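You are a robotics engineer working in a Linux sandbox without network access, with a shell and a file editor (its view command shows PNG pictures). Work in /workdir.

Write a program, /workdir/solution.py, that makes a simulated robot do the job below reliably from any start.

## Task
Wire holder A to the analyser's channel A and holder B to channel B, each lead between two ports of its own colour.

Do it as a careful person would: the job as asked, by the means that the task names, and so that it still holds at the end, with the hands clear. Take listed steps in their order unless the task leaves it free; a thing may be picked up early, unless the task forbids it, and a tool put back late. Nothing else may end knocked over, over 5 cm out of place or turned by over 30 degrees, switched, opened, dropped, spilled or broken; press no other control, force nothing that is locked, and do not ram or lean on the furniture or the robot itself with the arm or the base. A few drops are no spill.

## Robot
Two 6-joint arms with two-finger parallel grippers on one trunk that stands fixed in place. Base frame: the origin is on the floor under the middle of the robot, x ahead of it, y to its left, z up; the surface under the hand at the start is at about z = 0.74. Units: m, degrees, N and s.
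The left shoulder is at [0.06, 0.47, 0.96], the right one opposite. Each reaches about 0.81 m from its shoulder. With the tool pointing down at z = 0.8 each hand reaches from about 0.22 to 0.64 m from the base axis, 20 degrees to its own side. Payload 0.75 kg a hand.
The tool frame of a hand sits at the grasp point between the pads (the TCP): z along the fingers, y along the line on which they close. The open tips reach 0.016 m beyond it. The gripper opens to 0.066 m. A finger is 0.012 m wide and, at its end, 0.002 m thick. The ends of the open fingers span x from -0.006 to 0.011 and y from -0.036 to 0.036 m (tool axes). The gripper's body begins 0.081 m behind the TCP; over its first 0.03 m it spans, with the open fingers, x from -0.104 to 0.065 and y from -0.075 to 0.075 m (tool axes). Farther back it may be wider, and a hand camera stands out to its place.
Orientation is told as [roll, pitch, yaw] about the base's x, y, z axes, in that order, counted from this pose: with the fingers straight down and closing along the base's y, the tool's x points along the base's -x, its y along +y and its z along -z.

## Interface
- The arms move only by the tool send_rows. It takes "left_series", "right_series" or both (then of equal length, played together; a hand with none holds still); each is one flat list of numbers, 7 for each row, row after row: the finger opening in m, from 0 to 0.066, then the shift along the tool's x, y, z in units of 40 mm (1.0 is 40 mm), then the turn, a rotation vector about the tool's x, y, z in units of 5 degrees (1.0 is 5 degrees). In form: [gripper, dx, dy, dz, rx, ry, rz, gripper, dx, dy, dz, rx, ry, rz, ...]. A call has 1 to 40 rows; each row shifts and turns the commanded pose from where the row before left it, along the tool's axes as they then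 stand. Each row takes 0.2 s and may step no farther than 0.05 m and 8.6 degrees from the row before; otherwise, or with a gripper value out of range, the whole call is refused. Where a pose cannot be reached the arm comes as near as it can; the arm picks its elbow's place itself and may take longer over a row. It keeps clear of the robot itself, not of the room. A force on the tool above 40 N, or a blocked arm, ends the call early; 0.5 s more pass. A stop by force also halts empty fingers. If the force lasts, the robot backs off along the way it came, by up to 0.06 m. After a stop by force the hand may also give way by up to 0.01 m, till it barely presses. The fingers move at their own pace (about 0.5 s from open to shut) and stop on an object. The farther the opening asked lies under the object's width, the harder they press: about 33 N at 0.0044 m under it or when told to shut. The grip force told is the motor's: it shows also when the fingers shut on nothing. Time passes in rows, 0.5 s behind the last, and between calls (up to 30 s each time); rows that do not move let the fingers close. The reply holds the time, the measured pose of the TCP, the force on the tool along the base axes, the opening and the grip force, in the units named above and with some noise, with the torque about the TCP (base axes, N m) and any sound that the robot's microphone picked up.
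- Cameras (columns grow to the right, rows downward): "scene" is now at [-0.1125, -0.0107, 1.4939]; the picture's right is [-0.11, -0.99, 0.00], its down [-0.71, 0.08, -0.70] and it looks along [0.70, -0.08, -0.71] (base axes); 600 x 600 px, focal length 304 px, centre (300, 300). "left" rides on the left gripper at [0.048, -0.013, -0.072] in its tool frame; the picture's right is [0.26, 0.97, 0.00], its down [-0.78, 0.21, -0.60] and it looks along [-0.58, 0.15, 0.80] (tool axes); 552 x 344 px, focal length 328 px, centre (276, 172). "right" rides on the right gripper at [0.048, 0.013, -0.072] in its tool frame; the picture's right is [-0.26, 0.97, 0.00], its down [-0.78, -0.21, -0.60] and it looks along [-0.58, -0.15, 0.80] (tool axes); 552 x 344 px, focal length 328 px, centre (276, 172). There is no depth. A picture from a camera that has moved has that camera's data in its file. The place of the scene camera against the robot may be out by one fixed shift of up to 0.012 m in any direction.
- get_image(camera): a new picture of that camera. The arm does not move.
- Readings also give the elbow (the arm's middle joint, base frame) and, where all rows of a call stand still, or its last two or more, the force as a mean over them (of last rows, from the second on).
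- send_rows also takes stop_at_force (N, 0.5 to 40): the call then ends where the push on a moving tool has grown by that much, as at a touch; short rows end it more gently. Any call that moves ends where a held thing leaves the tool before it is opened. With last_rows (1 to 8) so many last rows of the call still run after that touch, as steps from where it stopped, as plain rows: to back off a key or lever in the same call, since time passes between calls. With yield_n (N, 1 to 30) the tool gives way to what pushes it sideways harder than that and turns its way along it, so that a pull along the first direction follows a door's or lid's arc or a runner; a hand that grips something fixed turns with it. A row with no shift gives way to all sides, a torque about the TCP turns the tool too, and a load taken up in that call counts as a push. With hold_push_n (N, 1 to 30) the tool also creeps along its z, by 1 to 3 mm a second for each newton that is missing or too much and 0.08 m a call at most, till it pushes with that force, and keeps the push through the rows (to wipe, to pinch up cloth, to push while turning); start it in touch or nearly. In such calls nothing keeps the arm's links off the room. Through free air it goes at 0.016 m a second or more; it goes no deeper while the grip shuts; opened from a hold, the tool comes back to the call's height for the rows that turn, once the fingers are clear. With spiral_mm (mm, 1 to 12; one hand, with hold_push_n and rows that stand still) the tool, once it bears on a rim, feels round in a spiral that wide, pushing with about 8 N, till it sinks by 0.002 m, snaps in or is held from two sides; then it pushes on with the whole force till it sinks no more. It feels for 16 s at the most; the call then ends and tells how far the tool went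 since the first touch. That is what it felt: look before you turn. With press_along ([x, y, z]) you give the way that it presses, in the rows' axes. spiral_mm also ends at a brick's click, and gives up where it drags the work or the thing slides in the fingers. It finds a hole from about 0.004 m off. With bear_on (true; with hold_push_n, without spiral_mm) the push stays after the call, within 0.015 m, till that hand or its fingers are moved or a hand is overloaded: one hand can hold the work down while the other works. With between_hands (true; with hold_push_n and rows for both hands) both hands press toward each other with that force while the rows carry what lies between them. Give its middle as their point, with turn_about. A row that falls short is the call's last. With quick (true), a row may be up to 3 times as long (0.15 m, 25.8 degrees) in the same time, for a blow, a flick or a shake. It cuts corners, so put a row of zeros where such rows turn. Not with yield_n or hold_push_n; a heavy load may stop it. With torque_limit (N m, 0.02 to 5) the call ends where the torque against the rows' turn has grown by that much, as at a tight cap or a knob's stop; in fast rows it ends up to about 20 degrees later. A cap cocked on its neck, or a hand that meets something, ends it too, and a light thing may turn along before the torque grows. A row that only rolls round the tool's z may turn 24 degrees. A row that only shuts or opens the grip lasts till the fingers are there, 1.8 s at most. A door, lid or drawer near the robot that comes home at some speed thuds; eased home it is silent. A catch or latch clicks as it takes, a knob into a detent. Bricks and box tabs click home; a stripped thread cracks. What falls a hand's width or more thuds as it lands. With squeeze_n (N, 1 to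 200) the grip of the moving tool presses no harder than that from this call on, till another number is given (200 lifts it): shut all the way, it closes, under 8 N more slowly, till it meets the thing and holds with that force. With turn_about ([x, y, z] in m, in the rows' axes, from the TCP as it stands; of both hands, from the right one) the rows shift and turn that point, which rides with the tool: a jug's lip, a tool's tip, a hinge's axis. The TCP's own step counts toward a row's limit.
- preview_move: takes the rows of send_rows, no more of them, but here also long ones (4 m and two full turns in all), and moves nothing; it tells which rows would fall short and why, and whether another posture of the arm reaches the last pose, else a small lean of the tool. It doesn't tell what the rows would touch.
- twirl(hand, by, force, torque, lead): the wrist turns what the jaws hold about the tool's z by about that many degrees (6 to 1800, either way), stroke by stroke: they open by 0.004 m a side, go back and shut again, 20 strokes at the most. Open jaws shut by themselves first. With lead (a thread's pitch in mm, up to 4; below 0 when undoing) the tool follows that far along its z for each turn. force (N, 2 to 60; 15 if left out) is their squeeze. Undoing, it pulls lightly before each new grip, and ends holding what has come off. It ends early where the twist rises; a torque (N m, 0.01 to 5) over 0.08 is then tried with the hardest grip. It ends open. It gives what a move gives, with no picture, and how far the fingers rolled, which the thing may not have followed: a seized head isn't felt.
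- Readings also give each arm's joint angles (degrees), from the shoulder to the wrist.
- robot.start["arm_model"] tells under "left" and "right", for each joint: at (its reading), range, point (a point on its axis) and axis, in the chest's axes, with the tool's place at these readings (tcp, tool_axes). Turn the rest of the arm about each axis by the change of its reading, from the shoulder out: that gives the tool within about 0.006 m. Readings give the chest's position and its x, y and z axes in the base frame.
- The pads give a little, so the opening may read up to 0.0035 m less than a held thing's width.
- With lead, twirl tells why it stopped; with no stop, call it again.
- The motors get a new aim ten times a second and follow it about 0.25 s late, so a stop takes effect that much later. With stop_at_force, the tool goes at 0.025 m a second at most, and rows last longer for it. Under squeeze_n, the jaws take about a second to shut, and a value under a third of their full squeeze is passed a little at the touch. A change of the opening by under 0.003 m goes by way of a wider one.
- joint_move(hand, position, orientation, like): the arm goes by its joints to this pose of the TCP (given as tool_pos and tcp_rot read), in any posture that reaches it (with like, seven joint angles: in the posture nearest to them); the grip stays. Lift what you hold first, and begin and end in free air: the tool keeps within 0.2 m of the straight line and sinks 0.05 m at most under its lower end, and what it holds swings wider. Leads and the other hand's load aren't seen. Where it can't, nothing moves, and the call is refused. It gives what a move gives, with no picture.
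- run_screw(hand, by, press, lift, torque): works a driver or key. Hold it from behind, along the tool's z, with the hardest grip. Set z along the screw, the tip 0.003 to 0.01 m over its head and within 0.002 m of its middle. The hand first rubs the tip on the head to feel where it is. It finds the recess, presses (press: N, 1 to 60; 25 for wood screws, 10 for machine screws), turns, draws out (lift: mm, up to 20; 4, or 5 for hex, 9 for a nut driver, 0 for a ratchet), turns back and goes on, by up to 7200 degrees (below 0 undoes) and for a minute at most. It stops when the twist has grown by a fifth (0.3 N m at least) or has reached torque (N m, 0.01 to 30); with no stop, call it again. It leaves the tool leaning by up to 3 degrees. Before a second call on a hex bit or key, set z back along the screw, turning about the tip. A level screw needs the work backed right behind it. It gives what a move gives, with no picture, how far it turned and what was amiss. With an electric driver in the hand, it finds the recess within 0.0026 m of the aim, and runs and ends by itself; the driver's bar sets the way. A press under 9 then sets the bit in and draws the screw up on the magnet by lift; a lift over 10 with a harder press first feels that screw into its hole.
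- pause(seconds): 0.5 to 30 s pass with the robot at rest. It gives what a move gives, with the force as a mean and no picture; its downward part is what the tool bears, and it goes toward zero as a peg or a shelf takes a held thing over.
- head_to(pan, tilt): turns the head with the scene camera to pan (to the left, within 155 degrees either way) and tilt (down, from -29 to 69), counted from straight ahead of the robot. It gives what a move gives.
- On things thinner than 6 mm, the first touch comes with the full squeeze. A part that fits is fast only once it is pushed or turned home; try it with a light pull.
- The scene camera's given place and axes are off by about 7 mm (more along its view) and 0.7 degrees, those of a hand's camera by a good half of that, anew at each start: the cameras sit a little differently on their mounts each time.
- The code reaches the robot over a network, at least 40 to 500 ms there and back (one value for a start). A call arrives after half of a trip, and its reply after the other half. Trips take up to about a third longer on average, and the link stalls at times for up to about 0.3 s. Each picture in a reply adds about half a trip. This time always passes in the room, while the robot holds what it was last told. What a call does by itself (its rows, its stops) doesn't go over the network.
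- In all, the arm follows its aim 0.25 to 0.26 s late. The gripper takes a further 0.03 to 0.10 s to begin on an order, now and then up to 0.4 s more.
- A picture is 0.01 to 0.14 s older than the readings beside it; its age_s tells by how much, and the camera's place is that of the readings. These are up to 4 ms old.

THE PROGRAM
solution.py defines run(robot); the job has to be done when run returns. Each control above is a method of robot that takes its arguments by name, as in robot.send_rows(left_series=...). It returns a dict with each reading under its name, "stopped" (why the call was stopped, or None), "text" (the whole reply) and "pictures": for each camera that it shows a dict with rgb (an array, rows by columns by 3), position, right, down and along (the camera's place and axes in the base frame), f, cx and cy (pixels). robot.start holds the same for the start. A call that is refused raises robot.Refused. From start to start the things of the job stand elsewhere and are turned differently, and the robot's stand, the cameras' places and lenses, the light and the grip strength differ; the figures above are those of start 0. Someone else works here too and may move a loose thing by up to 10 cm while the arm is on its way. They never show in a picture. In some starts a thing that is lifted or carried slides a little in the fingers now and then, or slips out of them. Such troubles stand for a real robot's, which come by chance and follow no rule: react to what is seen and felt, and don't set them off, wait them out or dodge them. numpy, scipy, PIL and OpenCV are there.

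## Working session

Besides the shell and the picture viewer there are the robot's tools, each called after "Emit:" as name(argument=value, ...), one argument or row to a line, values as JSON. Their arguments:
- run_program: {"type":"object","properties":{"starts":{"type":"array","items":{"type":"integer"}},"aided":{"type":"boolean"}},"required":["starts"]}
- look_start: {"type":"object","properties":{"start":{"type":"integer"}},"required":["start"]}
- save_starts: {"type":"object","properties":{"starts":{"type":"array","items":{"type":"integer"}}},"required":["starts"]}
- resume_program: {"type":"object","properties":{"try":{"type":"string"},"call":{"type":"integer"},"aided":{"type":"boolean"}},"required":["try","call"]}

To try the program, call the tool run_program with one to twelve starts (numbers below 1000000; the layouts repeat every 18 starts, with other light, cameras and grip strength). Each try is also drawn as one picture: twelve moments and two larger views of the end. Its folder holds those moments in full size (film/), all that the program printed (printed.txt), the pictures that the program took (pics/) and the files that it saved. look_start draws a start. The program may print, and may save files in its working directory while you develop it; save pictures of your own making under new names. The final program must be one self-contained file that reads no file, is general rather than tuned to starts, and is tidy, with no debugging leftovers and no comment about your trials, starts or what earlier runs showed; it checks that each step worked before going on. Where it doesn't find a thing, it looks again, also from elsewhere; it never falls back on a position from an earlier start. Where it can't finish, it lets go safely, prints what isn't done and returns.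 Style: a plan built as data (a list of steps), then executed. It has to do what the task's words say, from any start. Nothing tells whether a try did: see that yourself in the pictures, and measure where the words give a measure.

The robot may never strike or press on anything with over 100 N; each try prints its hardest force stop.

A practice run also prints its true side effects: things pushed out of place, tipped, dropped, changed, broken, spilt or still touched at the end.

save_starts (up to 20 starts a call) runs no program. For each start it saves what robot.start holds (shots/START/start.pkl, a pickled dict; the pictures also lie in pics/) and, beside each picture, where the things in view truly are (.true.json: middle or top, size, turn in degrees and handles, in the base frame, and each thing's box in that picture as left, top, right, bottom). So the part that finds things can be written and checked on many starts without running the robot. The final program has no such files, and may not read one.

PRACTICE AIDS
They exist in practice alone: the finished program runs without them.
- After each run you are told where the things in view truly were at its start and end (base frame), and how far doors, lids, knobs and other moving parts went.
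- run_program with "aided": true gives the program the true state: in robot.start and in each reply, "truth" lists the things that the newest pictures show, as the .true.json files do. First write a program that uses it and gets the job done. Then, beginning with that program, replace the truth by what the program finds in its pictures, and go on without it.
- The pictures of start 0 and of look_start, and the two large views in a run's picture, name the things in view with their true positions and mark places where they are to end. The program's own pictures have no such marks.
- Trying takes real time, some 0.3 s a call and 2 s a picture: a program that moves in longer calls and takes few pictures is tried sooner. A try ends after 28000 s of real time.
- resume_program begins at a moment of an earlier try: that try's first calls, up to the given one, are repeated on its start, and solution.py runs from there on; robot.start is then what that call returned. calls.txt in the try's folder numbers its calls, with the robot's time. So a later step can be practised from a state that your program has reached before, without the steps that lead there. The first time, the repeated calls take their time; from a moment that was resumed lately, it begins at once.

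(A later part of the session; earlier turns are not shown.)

View /tmp/a.png

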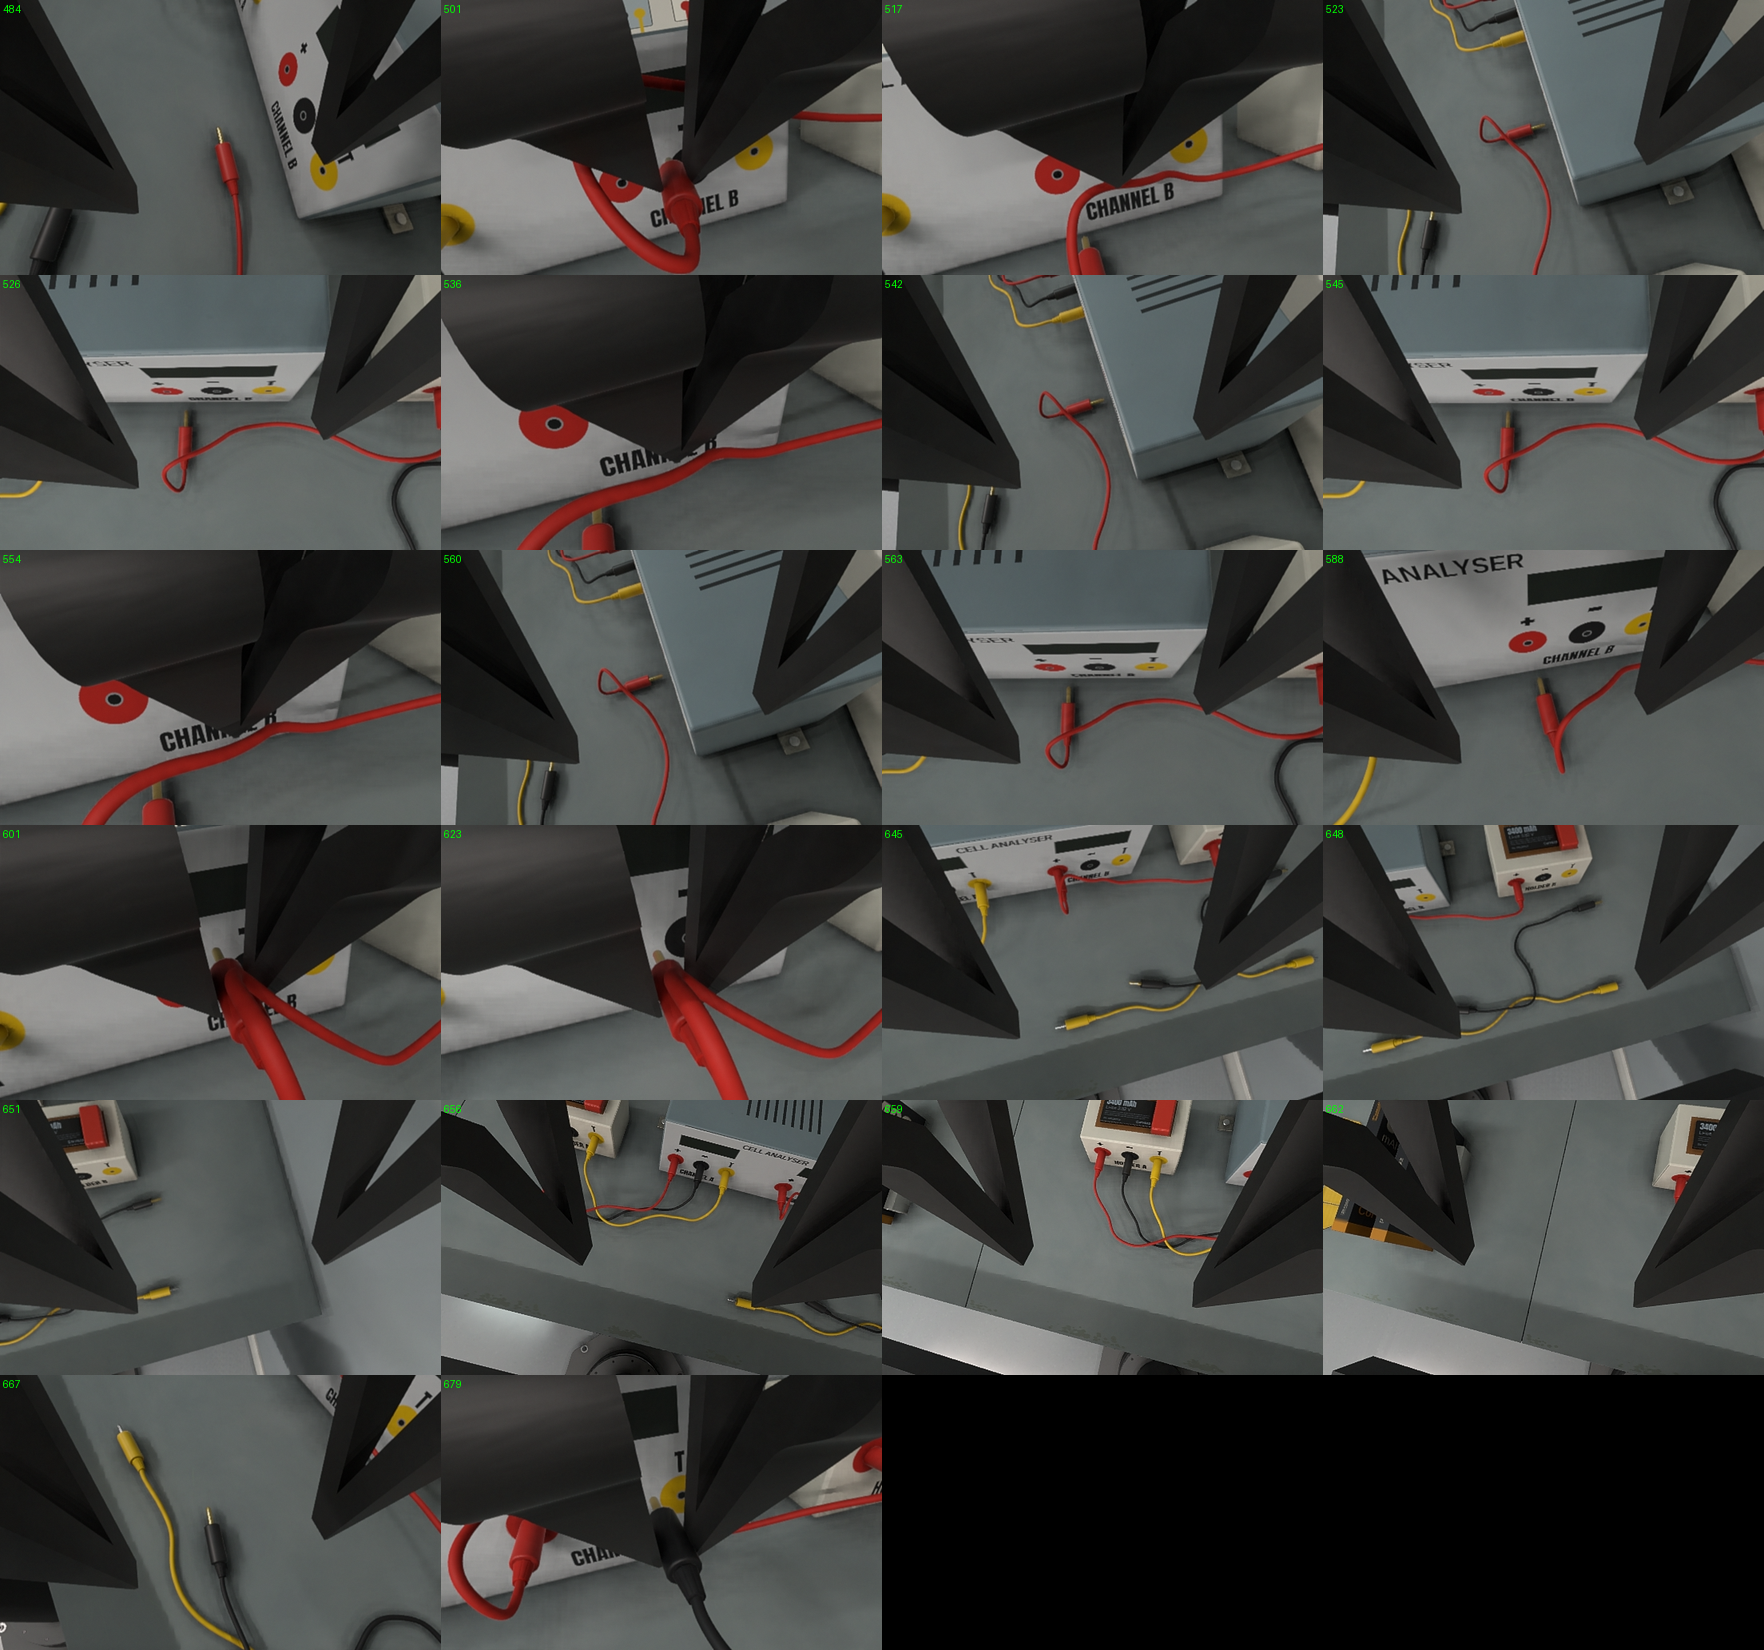

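```bash
cd /workdir/dev; wc -l p/*.py; cat build.sh; cat p/70_job.py
```

```text
  198 p/10_geom.py
  187 p/20_arm.py
  178 p/30_ports.py
  257 p/40_plugs.py
   99 p/45_hold.py
  111 p/50_room.py
  353 p/60_plan.py
  445 p/70_job.py
 1828 total
#!/bin/bash
cd /workdir
case $1 in
 exp) cat dev/p/[1-5]*.py dev/exp_common.py dev/exp.py dev/devlog.py > solution.py;;
 dev) cat dev/p/*.py dev/devlog.py > solution.py;;
 final) cat dev/p/*.py > solution.py;;
esac
python3 -m py_compile solution.py
# ---------------------------------------------------------------- doing the steps

# Views that calibrate an arm: the panel counted from its own side, and the hand's yaw, tilt and roll.
CALIBRATION_VIEWS = [(0, 0, 10, 0), (0, 45, 5, 0), (0, 35, 35, 0), (0, 0, 40, 0), (0, -10, 20, 25), (0, -40, 35, 0),
                     (0, -60, 5, 0), (1, -25, 10, 0), (1, -35, 40, 0), (1, 10, 30, -25), (2, -45, 35, 0)]
SCENE_ERROR = 0.045
HELD_WIDTHS = (0.009, 0.0128)
MOST_ROUNDS = 45
MOST_STOPS = 12
# Where the pin is aimed, to the left and up, each time that it has missed the hole.
AIMS = np.array([(0, 0), (0, 2.2), (0, -2.2), (2, 0), (-2, 0), (0, 4.5), (0, -4.5)]) / 1000
# Pushes, in newtons ahead, to the left and up; the next one is tried whenever the plug does not go on.
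ENTERING = [(0, 0, 0), (4, 0, 0), (8, 0, 0), (8, 0, 4), (8, 0, -4), (8, 4, 0), (8, -4, 0), (12, 0, 0)]
SNAPPING = [(6, 0, 0), (11, 0, 0), (15, 0, 0), (18, 0, 0), (18, 0, 4), (18, 0, -4), (18, 4, 0), (18, -4, 0),
            (22, 0, 0), (25, 0, 0)]
HARD_PUSH = 31
BEARING = 12
ENTERED = 0.0065
LOOSE_GAP = 0.0035


class Job:
    def __init__(self, robot):
        self.robot = robot
        self.sounds = set()
        self.arms = [Arm(robot, side, self.sounds) for side in SIDES]
        self.arm = self.arms[0]  # the arm at work; the other one is parked
        self.room = self.bench = self.hold = None
        self.failures = []  # where a grip has failed
        self.doubts = set()  # the panels that need a look
        self.redone = []  # the ports whose plugs were drawn out again

    # Getting about.

    def park_pose(self, arm):
        return np.array([0.26, 0.5 * arm.sign, 1.06]), tool_axes(0, 0)

    def use(self, arm):
        if arm is not self.arm:
            self.travel(self.park_pose(self.arm))
            self.arm = arm

    def working_first(self):
        return sorted(self.arms, key=lambda arm: arm is not self.arm)

    def count_stops(self):
        if sum(arm.stops for arm in self.arms) > MOST_STOPS:
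            raise Setback("the arms are stopped too often")

    def travel(self, goal, **options):
        """Bring the working arm to a pose by the lowest way that keeps clear of everything."""
        arm = self.arm
        arm.renew_command()
        start = arm.pose()
        held = [] if self.hold is None else [self.hold.tip(), self.hold.middle + self.hold.pointing * HALF_BODY]
        lowest, step = (0.84, 0.045) if arm.grip > 0 else (0.82, 0.025)
        opening = max(arm.width, options.get("grip", 0))
        detours = sorted(itertools.product((0, 0.04, 0.08, 0.13), (0, 0.04, 0.09), (0, 0.1)), key=sum)
        for ample, (height, back, upright) in itertools.product((0.02, 0.006), detours):
            vias = [(np.r_[point[:2] + back * unit(arm.shoulder[:2] - point[:2]), max(point[2], lowest + height)],
                     tool_axes(tool_angles(axes)[0], 0.1) if upright else axes) for point, axes in (start, goal)]
            way = arm.way([via for via, end in zip(vias, (start, goal)) if via[0][2] > end[0][2] or back or upright]
                          + [goal], step)
            if way and self.is_clear([arm.pose(q) for q in [arm.q] + way], opening, held, ample):
                return arm.go(way, **options)
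        raise Setback(f"the {arm.side} arm finds no clear way")

    def is_clear(self, poses, opening, held, ample):
        """Whether a way keeps an ample distance, which may shrink only toward ends that are themselves close."""
        points = np.array([point for point, _ in poses])
        gaps = np.array([self.room.clearance(pose, opening, held) for pose in poses])
        needed = np.min([gaps[i] + 0.15 * np.linalg.norm(points - points[i], axis=1) for i in (0, -1)], axis=0)
        return (np.all(gaps > np.minimum(needed - 0.002, ample))
                and points[:, 2].min() > min(points[0, 2], points[-1, 2], 0.8) - 0.005)

    def vantage(self, target, leans, reaches, row=172):
        """The first of these views of a target that the working arm can take safely, or None."""
        for lean, reach in itertools.product(leans, reaches):
            pose = self.arm.aim(target, tool_axes(*lean), reach, row)
            if pose[0][2] > 0.8 and strain(self.arm, pose) < np.inf and self.room.clearance(pose, WIDE_OPEN) > 0.035:
                return pose
        return None

    def look_from(self, pose):
        self.travel(pose, rest=2, grip=WIDE_OPEN)
        return self.arm.picture()

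    def hidden(self, view):
        return finger_mask(self.arm, view) | self.room.mask(view)

    # Finding things.

    def locate_panels(self):
        for arm in self.arms:
            arm.renew_command()
            arm.move(self.park_pose(arm), step=0.045)
        for head in (None, (-8, 42), (0, 48), (-16, 38), (-8, 52)):
            if head:
                self.robot.head_to(pan=head[0], tilt=head[1])
            panels = find_panels(view_of(self.robot.get_image(camera="scene")["pictures"]["scene"]))
            if panels:
                self.room = Room(panels, SCENE_ERROR)
                return
        raise Setback("the holders and the analyser are not to be seen")

    def calibrate(self):
        """Look at the ports from afar while their places are rough, and then from close by."""
        calibration = Calibration(self.arms, self.room.panels)
        for views, per_arm, per_panel in ((CALIBRATION_VIEWS[::2], 2, 0), (CALIBRATION_VIEWS, 9, 1)):
            for turn in (0, 12, -12):
                for arm in self.working_first():
                    self.sight_ports(calibration, arm, views, turn)
                if calibration.fit(per_arm, per_panel):
                    break
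            else:
                raise Setback("the hand cameras do not agree on where the ports are")
            self.room.margin = 0.0

    def sight_ports(self, calibration, arm, views, turn):
        self.use(arm)
        for panel, yaw, tilt, roll in views:
            target = self.room.panels[panel if arm.sign > 0 else 3 - panel].middle
            lean = np.radians([(yaw + turn) * arm.sign, tilt, roll * arm.sign])
            pose = self.vantage(target, [lean], np.arange(0.17, 0.42, 0.02), 190)
            try:
                if pose:
                    calibration.add(arm, self.look_from(pose))
            except Setback as setback:
                print(f"Leaving out a view: {setback}.")
                self.count_stops()

    def survey(self, shift=0.0):
        """Map the whole bench from above, each half with the arm on its side; a shift gives other viewpoints."""
        low, high = self.room.bench()
        self.bench = BenchMap(low, high)
        targets = [np.array([low[0] + 0.15 + abs(shift) / 2, y + shift, PLUG_Z])
                   for y in np.linspace(low[1] + 0.11, high[1] - 0.12, 6)]
        leans = sorted(itertools.product((0, -15, -30, -45), (-28, -18, -8, 2), (0, -10, -20, -30, 10, 20, 30)),
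                       key=lambda lean: np.hypot(lean[1] + 32, lean[2]) + 0.4 * abs(lean[0]))
        for arm in self.working_first():
            self.use(arm)
            for target in sorted((t for t in targets if (t[1] + 0.03) * arm.sign > 0), key=lambda t: t[1] * arm.sign):
                pose = self.vantage(target, np.radians(leans) * [arm.sign, 1, arm.sign], (0.4, 0.34))
                if pose:
                    view = self.look_from(pose)
                    self.bench.add(view, self.hidden(view))

    def seating_gaps(self, index):
        """How far the plugs stand out of a panel's ports; what is not as expected gets a second look."""
        self.use(self.arms[index // 2])
        arm, gaps = self.arm, {}
        ports = [Port(index, colour) for colour in COLOURS]

        def slant(lean):
            along, across, _ = np.abs(tool_axes(*lean) @ arm.mount[:, 2])
            return along + 0.3 * across

        for yaws in ((-90, -70), (-40, -15)):
            leans = np.radians(list(itertools.product(yaws, (-24, -12, 0, 12), (0, -12, 12, -24, 24))))
            pose = self.vantage(self.room.plug_in(ports[1]).middle, sorted(leans * [arm.sign, 1, 1], key=slant),
                                (0.21, 0.25, 0.29))
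            if pose:
                view = self.look_from(pose)
                gaps = {port: min(seating_gap(view, self.room, port), gaps.get(port, np.inf)) for port in ports}
                if all(gap < LOOSE_GAP if port in self.room.plugged else gap == np.inf for port, gap in gaps.items()):
                    break
        return gaps

    def inspect(self):
        """Look at the doubtful panels: note the plugs that are out, and plan anew for one that is not quite home."""
        for index in sorted(self.doubts, reverse=self.arm.sign < 0):
            for port, gap in self.seating_gaps(index).items():
                if gap == np.inf:
                    self.room.plugged.discard(port)
                elif (gap > LOOSE_GAP or port not in self.room.plugged) and self.redone.count(port) < 2:
                    return [DrawOut(port, gap), Seat(port)]
            self.doubts.remove(index)
        return []

    def look_closely(self, plug, roll):
        """A fresh map of the bench around a plug."""
        leans = sorted(itertools.product((0, 0.4, -0.4), (-0.25, -0.08, 0.1), (0, 0.25, -0.25, 0.5, -0.5)),
                       key=lambda lean: abs(lean[0]) + np.hypot(lean[1] + 0.4, lean[2] - roll / 2))
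        pose = self.vantage(plug.middle, np.array(leans) + [plug.yaw, 0, 0], (0.19, 0.23, 0.28), 140)
        if pose is None:
            return self.bench
        view = self.look_from(pose)
        near = BenchMap(plug.middle - 0.07, plug.middle + 0.07)
        near.add(view, self.hidden(view))
        return near

    # The steps.

    def take(self, step):
        self.use(step.grip.arm)
        near = self.look_closely(step.plug, step.grip.roll)
        plug = next((plug for plug in near.plugs(step.plug.colour, step.plug.yaw)
                     if distance(plug.middle, step.plug.middle) < 0.025 and abs(wrap(plug.yaw - step.plug.yaw)) < 0.6),
                    None)
        if plug is None:
            raise Setback(f"the {step.plug.colour} plug is not where it was")
        grip = best_grip(self.room, near, [self.arm], plug, step.port)
        if grip is None or grip.cost > step.grip.cost + 2.5:
            raise Setback(f"the {plug.colour} plug is not free to be gripped")
        self.pinch(plug, grip, PLUG_RADIUS, HELD_WIDTHS)
        self.hold = Hold.of(plug, self.arm.pose())
        self.arm.move(grip.pose(plug, HOVER), step=0.012)

    def pinch(self, thing, grip, radius, widths):
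        """Come down over a lying plug or cable and shut the fingers on it."""
        arm = self.arm
        self.travel(grip.pose(thing, HOVER, radius), grip=grip.opening)
        beyond = 0.0015 * (radius < PLUG_RADIUS)
        if arm.settle(*grip.pose(thing, 0.014, radius), 0.0012)[2] < 0.007:
            arm.move(grip.pose(thing, 0.006, radius), step=0.006)
            if arm.settle(*grip.pose(thing, -beyond, radius), 0.001, 2)[2] < 0.006 + beyond:
                arm.set_grip(0.0)
                if widths[0] < arm.width < widths[1]:
                    return
        raise Setback(f"the fingers did not get hold of the {thing.colour} lead")

    def let_go(self, opening=0.02):
        """Open the fingers a little and draw them back along themselves."""
        arm = self.arm
        self.hold = None
        arm.relax()
        arm.set_grip(opening)
        point, axes = arm.pose()
        for direction in (-axes[:, 2], UP, unit(arm.shoulder - point)):
            way = arm.way([(point + 0.04 * direction, axes)], 0.014)
            if way and arm.follow(way):
                return

    def seat(self, step):
        port, jams = step.port, 0
        for aim in AIMS:
            roll = self.line_up(port, aim)
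            self.sounds.discard("snap")
            if self.push(port, roll, ENTERING, ENTERED, aim):
                if "snap" in self.sounds or self.push(port, roll, SNAPPING):
                    self.room.plugged.add(port)
                    return self.let_go()
                jams += 1
            self.back_off(port, roll)
            if jams > 1:
                break
        raise Setback(f"the plug does not go into {port}")

    def hover(self, port, roll):
        point, axes = self.hold.pose_at(self.room, port, -0.022, roll)
        return point + 0.014 * UP, axes

    def lookout(self, port, roll):
        """A pose before a port, so far aside that the held plug does not show against the disc of its own colour."""
        point, axes = self.hover(port, roll)
        sight = axes @ (self.hold.middle - self.arm.mount_place)
        toward_partner = np.sign(self.room.place(port.partner())[1] - self.room.place(port)[1])
        for side in (toward_partner, -toward_partner):
            pose = point + [0.0, 0.028 * side - 0.05 * sight[1] / max(sight[0], 0.03), 0.004], axes
            if strain(self.arm, pose) < np.inf and self.room.clearance(pose, 0.012) > 0.01:
                return pose
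        return point, axes

    def roll_for(self, port):
        cost, roll = best_seat(self.room, self.arm, self.hold, port)
        if cost == np.inf:
            raise Setback(f"{port} cannot be reached with this grip")
        return roll

    def look_at_hold(self):
        """See where in the fingers the plug now is."""
        hold, share = fit_hold(hand_view(self.arm, self.arm.picture()), self.hold)
        if self.arm.width < HELD_WIDTHS[0] or share < 0.4:
            raise Setback(f"the {hold.colour} plug is not seen to sit in the fingers")
        self.hold = hold

    def line_up(self, port, aim):
        """Bring the held pin to just before a port, from above and without turning back; tell the hand's roll."""
        self.travel(self.lookout(port, self.roll_for(port)), rest=2)
        self.look_at_hold()
        roll = self.roll_for(port)
        self.arm.move(self.hover(port, roll), step=0.012)
        for depth, above in ((-0.016, 0.007), (-0.011, 0.002), (-0.007, 0.0), (-0.003, 0.0)):
            point, axes = self.hold.pose_at(self.room, port, depth, roll)
            self.arm.move((point + [0.0, aim[0], aim[1] + above], axes), step=0.006)
        return roll

    def back_off(self, port, roll):
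        self.arm.relax()
        self.arm.move(self.hold.pose_at(self.room, port, -0.006, roll), self.hover(port, roll), step=0.006)

    def tip_offset(self, port):
        """How deep the held pin is in a port, and how far it is off its axis."""
        point, axes = self.arm.pose()
        offset = point + axes @ self.hold.tip() - self.room.place(port)
        depth = offset @ self.room.axis(port)
        return depth, offset - depth * self.room.axis(port)

    def push(self, port, roll, pushes, goal=np.inf, aim=(0.0, 0.0)):
        """Push the plug to a depth, or until it snaps, leading each soft joint by what the push will bend it."""
        arm, hold = self.arm, self.hold
        pushes, shift, most = list(pushes), np.array([0.0, *aim]), np.inf
        depth, aside = self.tip_offset(port)
        while pushes and depth < PIN_LENGTH[hold.colour] + 0.005:
            if depth < 0.0:
                miss = aside - [0.0, *aim]
                shift -= 0.6 * (miss - np.clip(miss, -0.0006, 0.0006))
            point, axes = hold.pose_at(self.room, port, depth + 0.0025, roll)
            q = arm.solve(point + shift, axes)
            if q is None:
                return False
            force = rot_z(self.room.panels[port.panel].yaw) @ np.minimum(pushes[0], most)
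            bend = arm.jacobian(q).T @ np.r_[force, np.cross(axes @ hold.middle, force)] / STIFFNESS
            went = arm.send([q + arm.lag + bend], [0.0], touching=True)
            before, (depth, aside) = depth, self.tip_offset(port)
            if "snap" in self.sounds or depth > goal:
                return True
            if not went:
                return False
            if np.linalg.norm(arm.force) > HARD_PUSH:
                most = min(most, pushes[0][0])
            if depth - before < 0.001:
                pushes.pop(0)
        return False

    def draw_out(self, step):
        port = step.port
        self.redone.append(port)
        self.room.plugged.discard(port)
        plug = Plug(port.colour, PLUG_Z * UP, 0.0)
        grips = [Grip(arm, tilt, 0.0, -0.005, 0.023) for arm in self.arms for tilt in np.radians([20, 28])]
        arm, hold = min(((grip.arm, Hold.of(plug, grip.pose(plug))) for grip in grips),
                        key=lambda choice: best_seat(self.room, *choice, port))
        roll = best_seat(self.room, arm, hold, port)[1]
        self.use(arm)
        point, axes = hold.pose_at(self.room, port, PIN_LENGTH[port.colour] + 0.002 - step.gap, roll)
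        self.travel((point - HOVER * axes[:, 2], axes), grip=0.023)
        for above in (0.012, -0.001):
            arm.settle(point - above * axes[:, 2], axes, 0.0012)
        arm.set_grip(0.0)
        self.hold = hold
        self.look_at_hold()
        self.back_off(port, roll)

    def lay_down(self, step):
        place = step.place or self.place_for_held(step.port)
        pose = self.hold.pose_for(place.middle, place.yaw)
        self.travel((pose[0] + HOVER * UP, pose[1]))
        self.put_down(pose)

    def place_for_held(self, port):
        """An open place for the held plug; if possible, one from which it can be taken for its port."""
        arm = self.arm
        anchored = port and port.partner() in self.room.plugged
        anchor = self.room.plug_in(port.partner()).at(-0.024) if anchored else None
        for goal in (port, None):
            place = resting_place(self.room, self.bench, self.arms, arm, self.hold, arm.pose(), goal, anchor)
            if place:
                return place
        raise Setback("there is no open place for the plug")

    def put_down(self, pose):
        """Lower what is held onto the bench, or until it bears on something sooner, and let go."""
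        for above in (0.012, 0.006, 0.001):
            if self.arm.force[2] < BEARING:
                self.arm.settle(pose[0] + above * UP, pose[1], 0.002, 2)
        self.let_go()

    def drag(self, step):
        self.use(step.grip.arm)
        self.pinch(step.piece, step.grip, CABLE_RADIUS, (0.0015, 0.0065))
        end = Plug(step.piece.colour, step.goal, step.piece.yaw)
        self.arm.move(step.grip.pose(step.piece, 0.012, CABLE_RADIUS), step.grip.pose(end, 0.012, CABLE_RADIUS),
                      step=0.012)
        self.put_down(step.grip.pose(end, radius=CABLE_RADIUS))

    # Working through the plans.

    def empty_hand(self, port=None):
        """Leave the working hand empty and in free air; a plug that it holds is laid in the open."""
        if self.hold and self.arm.width > HELD_WIDTHS[0]:
            try:
                return self.lay_down(LayDown(port))
            except Setback as setback:
                print(f"Letting go: {setback}.")
        if self.arm.grip < WIDE_OPEN:
            self.let_go()

    def note_failure(self, step):
        if isinstance(step, (Take, Drag)):
            self.failures.append(step.plug.middle if isinstance(step, Take) else step.piece.middle)
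        elif isinstance(step, (Seat, DrawOut)):
            self.doubts.add(step.port.panel)

    def next_steps(self):
        """A plan from a fresh look at the ports and the bench; empty if nothing more can be done."""
        if "pop" in self.sounds or len(self.room.plugged) == len(ALL_PORTS):
            self.sounds.discard("pop")
            self.doubts |= {port.panel for port in self.room.plugged}
        steps = self.inspect()
        if steps or len(self.room.plugged) == len(ALL_PORTS):
            return steps
        for shift in (0.0, 0.07, -0.07):
            self.survey(shift)
            planner = Planner(self.room, self.bench, self.arms, self.failures)
            steps = planner.plan()
            if steps:
                return steps
        return planner.last_resort(self.redone)

    def wire(self):
        actions = {Take: self.take, Seat: self.seat, DrawOut: self.draw_out, LayDown: self.lay_down, Drag: self.drag}
        for _ in range(MOST_ROUNDS):
            step = None
            try:
                plan = self.next_steps()
                if not plan:
                    return
                for step in plan:
                    actions[type(step)](step)
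            except Setback as setback:
                print(f"Planning anew: {setback}.")
                self.note_failure(step)
                self.empty_hand(getattr(step, "port", None))
            self.count_stops()

    def withdraw(self):
        self.empty_hand()
        if self.room:
            self.travel(self.park_pose(self.arm))

    def report(self):
        unwired = [str(port) for port in ALL_PORTS if not self.room or port not in self.room.plugged]
        print(f"Not done: no plug is home in {', '.join(unwired)}." if unwired else "Both holders are wired.")


def run(robot):
    job = Job(robot)
    for stages in ([job.locate_panels, job.calibrate, job.wire], [job.withdraw]):
        try:
            for stage in stages:
                stage()
        except (Setback, robot.Refused) as trouble:
            print(f"Cannot go on: {trouble}.")
    job.report()
```

```bash
cd /workdir/dev; cat p/10_geom.py p/20_arm.py
```

```text
"""Wires holder A to channel A and holder B to channel B, each with a red, a black and a yellow lead.

The scene camera finds the four rows of ports, and the hand cameras calibrate both arms on them. Then, lead by lead,
the bench is mapped and a plan is made as a list of steps (Take, Seat, LayDown, Drag, DrawOut), which is carried out.
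A step that fails its check raises a Setback, and the plan is made anew. At the end every port is looked at.
"""
import itertools
from dataclasses import dataclass

import cv2
import numpy as np
from scipy.optimize import least_squares
from scipy.sparse import coo_matrix
from scipy.sparse.csgraph import dijkstra
from scipy.spatial.distance import cdist
from scipy.spatial.transform import Rotation

# The bench and the equipment (metres).
TABLE_Z = 0.74
PORT_Z = TABLE_Z + 0.045
PORT_PITCH = 0.04
DISC_RADIUS = 0.0124
COLOURS = ("red", "black", "yellow")
PANELS = ("holder A", "channel A", "channel B", "holder B")
PLUG_RADIUS = 0.006
HALF_BODY = 0.014
BOOT_LENGTH = 0.010
PIN_LENGTH = {"red": 0.016, "black": 0.016, "yellow": 0.014}
PLUG_Z = TABLE_Z + PLUG_RADIUS
CABLE_RADIUS = 0.0023
CABLE_LENGTH = 0.3
BENCH_DEPTH = 0.266
LOOP_REACH = (0.14, 0.14)  # out from the panels and to each side, with room for the fingers

# The robot. Joint angles are kept in radians, each counted about a +y or +z axis.
SIDES = {"left": 1.0, "right": -1.0}
ELBOW_OFFSET, UPPER_ARM, FOREARM, HAND = 0.0595, 0.3, 0.3, 0.1997
JOINT_LOW = np.radians([-150, -95, 12, -150, 14, -170])
JOINT_HIGH = np.radians([150, 67.5, 172, 150, 122, 170])
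LAG_LEAST = np.radians([0.12, 0.7, 0.3, 0.15, 0.2, 0.12])  # how far friction keeps a joint behind
LAG_MOST = np.radians([0.35, 1.5, 0.7, 0.5, 0.55, 0.5])
STIFFNESS = np.array([135.0, 260.0, 400.0, 70.0, 200.0, 30.0])  # N m per radian
BLOCKED = 26  # newtons; more than the joints' friction ever shows as
WIDE_OPEN = 0.066
FINGER_HEEL = np.array([0.008, 0.0, 0.016])
TOOL_DOWN = np.diag([-1.0, 1.0, -1.0])
UP = np.array([0.0, 0.0, 1.0])


# ---------------------------------------------------------------- geometry

def rot_x(a):
    c, s = np.cos(a), np.sin(a)
    return np.array([[1.0, 0, 0], [0, c, -s], [0, s, c]])


def rot_y(a):
    c, s = np.cos(a), np.sin(a)
    return np.array([[c, 0, s], [0, 1.0, 0], [-s, 0, c]])


def rot_z(a):
    c, s = np.cos(a), np.sin(a)
    return np.array([[c, -s, 0], [s, c, 0], [0, 0, 1.0]])


def turn_by(vector):
    return cv2.Rodrigues(np.asarray(vector, float))[0]


def turn_between(a, b):
    """The rotation vector, in the axes of a, that turns a into b."""
    return Rotation.from_matrix(a.T @ b).as_rotvec()


def heading(yaw):
    return np.array([np.cos(yaw), np.sin(yaw), 0.0])


def wrap(angle):
    return (angle + np.pi) % (2 * np.pi) - np.pi


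def unit(v):
    return v / np.linalg.norm(v, axis=-1, keepdims=True)


def distance(a, b):
    return float(np.linalg.norm(np.asarray(a) - b))


def tool_axes(yaw, tilt, roll=0.0):
    """Fingers tilted forward from straight down, rolled about the heading, then turned to it."""
    return rot_z(yaw) @ rot_x(roll) @ rot_y(-tilt) @ TOOL_DOWN


def tool_angles(axes):
    """The yaw, tilt and roll that tool_axes takes."""
    yaw, roll, pitch = Rotation.from_matrix(axes @ TOOL_DOWN).as_euler("ZXY")
    return np.array([yaw, -pitch, roll])


def forward(shoulder, q):
    upper = rot_z(q[0]) @ rot_y(q[1])
    fore = upper @ rot_y(q[2])
    axes = fore @ rot_z(q[3]) @ rot_y(q[4]) @ rot_z(q[5])
    return shoulder + upper @ [ELBOW_OFFSET, 0, UPPER_ARM] + FOREARM * fore[:, 2] + HAND * axes[:, 2], axes


def inverse(shoulder, point, axes):
    """Joint angles (elbow up) for a tool pose, or None beyond the arm's length."""
    wrist = point - HAND * axes[:, 2] - shoulder
    link, bend = np.hypot(ELBOW_OFFSET, UPPER_ARM), np.arctan2(ELBOW_OFFSET, UPPER_ARM)
    cosine = (wrist @ wrist - link ** 2 - FOREARM ** 2) / (2 * link * FOREARM)
    if abs(cosine) > 1:
        return None
    elbow = np.arccos(cosine)
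    waist = np.arctan2(wrist[1], wrist[0])
    lift = np.arctan2(np.hypot(*wrist[:2]), wrist[2]) - bend
    lift -= np.arctan2(FOREARM * np.sin(elbow), link + FOREARM * cosine)
    m = (rot_z(waist) @ rot_y(lift + elbow + bend)).T @ axes
    return np.array([waist, lift, elbow + bend, np.arctan2(m[1, 2], m[0, 2]),
                     np.arccos(np.clip(m[2, 2], -1, 1)), np.arctan2(m[2, 1], -m[2, 0])])


def swing(start, goal):
    """About how far the hand turns about the upright between two postures."""
    return (goal[0] - goal[5]) - (start[0] - start[5])


def sag(q):
    """How far the arm's weight draws each joint past its command."""
    reach = np.hypot(*forward(np.zeros(3), q)[0][:2])
    return np.radians([0, 2.6 * reach, 0.43, 0, 0, 0])


@dataclass
class View:
    """A picture with its camera's place; the columns of axes are right, down and along."""
    rgb: np.ndarray
    place: np.ndarray
    axes: np.ndarray
    focal: float
    centre: np.ndarray

    def local(self, points):
        return (np.asarray(points) - self.place) @ self.axes

    def pixel(self, points):
        p = self.local(points)
        return p[..., :2] / np.maximum(p[..., 2:], 1e-3) * self.focal + self.centre

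    def ray(self, pixels):
        p = (np.asarray(pixels, float) - self.centre) / self.focal
        return p @ self.axes[:, :2].T + self.axes[:, 2]

    def at_height(self, pixels, z):
        ray = self.ray(pixels)
        return self.place + ray * ((z - self.place[2]) / ray[..., 2:])

    def shows(self, points, margin=0):
        p = self.pixel(points)
        return np.all((p >= margin) & (p <= np.array(self.rgb.shape[1::-1]) - 1 - margin), axis=-1)


def view_of(picture):
    axes = np.stack([picture["right"], picture["down"], picture["along"]], axis=1)
    return View(picture["rgb"], np.array(picture["position"], float), axes, picture["f"],
                np.array([picture["cx"], picture["cy"]]) - 0.5)


@dataclass
class Panel:
    """A row of three ports: red, black, yellow from left to right. Plugs go in along yaw."""
    name: str
    middle: np.ndarray
    yaw: float

    def port(self, colour):
        return self.middle + (COLOURS.index(colour) - 1) * PORT_PITCH * heading(self.yaw - np.pi / 2)


@dataclass(frozen=True)
class Port:
    panel: int
    colour: str

    def __str__(self):
        return f"the {self.colour} port of {PANELS[self.panel]}"

    def partner(self):
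        """The port that the other end of this port's lead belongs in."""
        return Port(self.panel ^ 1, self.colour)


ALL_PORTS = [Port(panel, colour) for panel in range(len(PANELS)) for colour in COLOURS]


# ---------------------------------------------------------------- the arms

class Setback(Exception):
    """A step did not work; the plan is made anew from what is seen."""


class Arm:
    """One arm, moved in the bench's frame through a calibrated model of its joints."""

    def __init__(self, robot, side, sounds):
        self.robot, self.side, self.sign = robot, side, SIDES[side]
        self.sounds = sounds  # a plug snaps when it comes home and pops when it is pulled out
        self.shoulder = np.array([0.06, 0.47 * self.sign, 0.96])
        self.errors = np.zeros(15)  # joint offsets, camera shift, camera turn, shoulder shift
        along = unit(np.array([-0.5767, 0.1528 * self.sign, 0.8025]))
        right = unit(np.array([0.1528 * self.sign, 0.5767, 0.0]))
        self.mount = np.stack([right, np.cross(along, right), along], axis=1)
        self.mount_place = np.array([0.0483, -0.0129 * self.sign, -0.0725])
        self.grip = WIDE_OPEN
        self.lag = np.zeros(6)  # how far friction kept each joint behind in the last free move
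        self.stops = 0
        self.read(robot.start)
        self.command = self.q

    def read(self, reply):
        self.reply = self.listen(reply)
        axes = Rotation.from_euler("xyz", reply[self.side + "_tcp_rot"], degrees=True).as_matrix() @ TOOL_DOWN
        self.q = inverse(self.shoulder, np.array(reply[self.side + "_tool_pos"]), axes)
        if self.q is None:
            mirror = [-self.sign, 1, 1, -self.sign, 1, -self.sign]
            self.q = np.radians(np.delete(reply[self.side + "_joint angles"], 2)) * mirror
        self.width = reply[self.side + "_gripper_width"]
        self.force = np.array(reply[self.side + "_ft_force"])

    def listen(self, reply):
        heard = reply.get("text", "").partition("heard:")[2]
        self.sounds.update(sound for sound in ("snap", "pop") if sound in heard)
        return reply

    def pose(self, q=None, errors=None):
        e = self.errors if errors is None else errors
        return forward(self.shoulder + e[12:], (self.q if q is None else q) + e[:6])

    def camera_in_hand(self, errors=None):
        e = self.errors if errors is None else errors
        return self.mount_place + e[6:9], turn_by(e[9:12]) @ self.mount

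    def camera(self, q=None, errors=None):
        point, axes = self.pose(q, errors)
        place, turn = self.camera_in_hand(errors)
        return point + axes @ place, axes @ turn

    def solve(self, point, axes):
        """The joint readings for a true pose, or None where it is out of reach."""
        q = inverse(self.shoulder + self.errors[12:], np.asarray(point), axes)
        if q is None:
            return None
        q = q - self.errors[:6]
        return q if np.all((q > JOINT_LOW) & (q < JOINT_HIGH)) else None

    def jacobian(self, q):
        """How the tool shifts and turns, in the bench's axes, with each joint."""
        point, axes = self.pose(q)
        nearby = [self.pose(q + step) for step in 1e-5 * np.eye(6)]
        return np.array([np.r_[p - point, axes @ turn_between(axes, a)] for p, a in nearby]).T / 1e-5

    def aim(self, target, axes, reach, row=172):
        """The pose in which the camera sees a target from a distance, in a row of its picture."""
        place, turn = self.camera_in_hand()
        return target - axes @ (place + reach * unit(turn @ [0.0, (row - 172) / 328, 1.0])), axes

    def picture(self):
        view = view_of(self.listen(self.robot.get_image(camera=self.side))["pictures"][self.side])
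        view.place, view.axes = self.camera()
        return view

    def commanded_pose(self, command):
        return forward(self.shoulder, command - sag(command))

    def renew_command(self):
        """Command the present pose outright: rows only add to the command, which any stop changes for both arms."""
        command = self.q + self.lag
        point, axes = self.commanded_pose(command)
        turn = Rotation.from_matrix(axes @ TOOL_DOWN).as_euler("xyz", degrees=True)
        try:
            self.read(self.robot.joint_move(hand=self.side, position=point.tolist(), orientation=turn.tolist(),
                                            like=list(self.reply[self.side + "_joint angles"])))
        except self.robot.Refused:
            return
        self.command = self.q + sag(self.q) if self.reply["stopped"] else command

    def send(self, commands, grips, touching=False):
        """Play commanded joint angles as rows, and note how far each joint stays behind."""
        point, axes = self.commanded_pose(self.command)
        rows = []
        for command, grip in zip(commands, grips):
            goal, goal_axes = self.commanded_pose(command)
            turn = turn_between(axes, goal_axes)
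            parts = int(max(distance(goal, point) / 0.048, np.degrees(np.linalg.norm(turn)) / 8.3)) + 1
            for _ in range(parts):
                rows.append([grip, *(axes.T @ (goal - point) / parts / 0.04), *(np.degrees(turn) / parts / 5)])
                axes = axes @ turn_by(turn / parts)
            point = goal
        self.grip = grips[-1]
        for first in range(0, len(rows), 40):
            series = [float(v) for row in rows[first:first + 40] for v in row]
            self.read(self.robot.send_rows(**{self.side + "_series": series}))
            if self.reply["stopped"] or "out of reach" in self.reply["text"]:
                self.command = self.q + sag(self.q)
                self.stops += 1
                return False
        self.command = commands[-1]
        if not touching:
            self.lag = np.clip(wrap(self.command - self.q), -LAG_MOST, LAG_MOST)
        return True

    def follow(self, targets, grip=None, rest=0):
        """Pass through joint readings, leading each joint by what its friction takes away."""
        q, lag, commands = self.q, self.lag, []
        for target in targets:
            step = target - q
            moving = np.abs(step) > np.radians(0.03)
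            lead = np.where(step > 0, np.maximum(lag, LAG_LEAST), np.minimum(lag, -LAG_LEAST))
            q, lag = np.where(moving, target, q), np.where(moving, lead, lag)
            commands.append(q + lag)
        commands += commands[-1:] * rest
        return self.send(commands, [self.grip if grip is None else grip] * len(commands))

    def line(self, point, axes, start, step):
        """Joint readings up to a pose: along a straight line where the wrist allows it, else evenly."""
        goal = self.solve(point, axes)
        if goal is None:
            return None
        origin, origin_axes = self.pose(start)
        before = tool_angles(origin_axes)
        change = wrap(tool_angles(axes) - before)
        change[0] += 2 * np.pi * np.round((swing(start, goal) - change[0]) / (2 * np.pi))
        count = int(max(distance(point, origin) / step, np.linalg.norm(change) / (step * 4))) + 1
        shares = np.arange(1, count + 1) / count
        way = [self.solve(origin + t * (point - origin), tool_axes(*(before + t * change))) for t in shares]
        if any(q is None for q in way) or np.abs(np.diff([start] + way, axis=0)).max() > 0.5:
            count = max(count, int(np.abs(goal - start).max() / (step * 5)) + 1)
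            way = list(np.linspace(start, goal, count + 1)[1:])
        return way

    def way(self, poses, step=0.03):
        """Joint readings along straight ways through poses, or None if one is out of reach."""
        way = [self.q]
        for point, axes in poses:
            part = self.line(point, axes, way[-1], step)
            if part is None:
                return None
            way += part
        return way[1:]

    def go(self, way, **options):
        if way is None:
            raise Setback(f"the {self.side} arm cannot reach its goal")
        if not self.follow(way, **options):
            raise Setback(f"the {self.side} arm was stopped on its way: {self.reply['stopped']}")

    def move(self, *poses, step=0.03, **options):
        self.go(self.way(poses, step), **options)

    def settle(self, point, axes, tolerance, tries=3):
        """Go to a pose close by, correcting what the joints fall short, unless blocked; tell what is left."""
        for _ in range(tries):
            self.move((point, axes), step=0.006)
            if distance(self.pose()[0], point) < tolerance or np.linalg.norm(self.force) > BLOCKED:
                break
        return self.pose()[0] - point

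        """Stop pressing on what the hand touches, then open or shut the fingers."""
        grips = [self.grip] + [opening] * (3 if opening else 5)
        self.send([self.q] * len(grips), grips, touching=True)

    def relax(self):
        """Stop pressing on what the hand touches."""
        self.send([self.q], [self.grip])


def hand_view(arm, view):
    """The same picture with its camera placed in the tool frame."""
    return View(view.rgb, *arm.camera_in_hand(), view.focal, view.centre)
```

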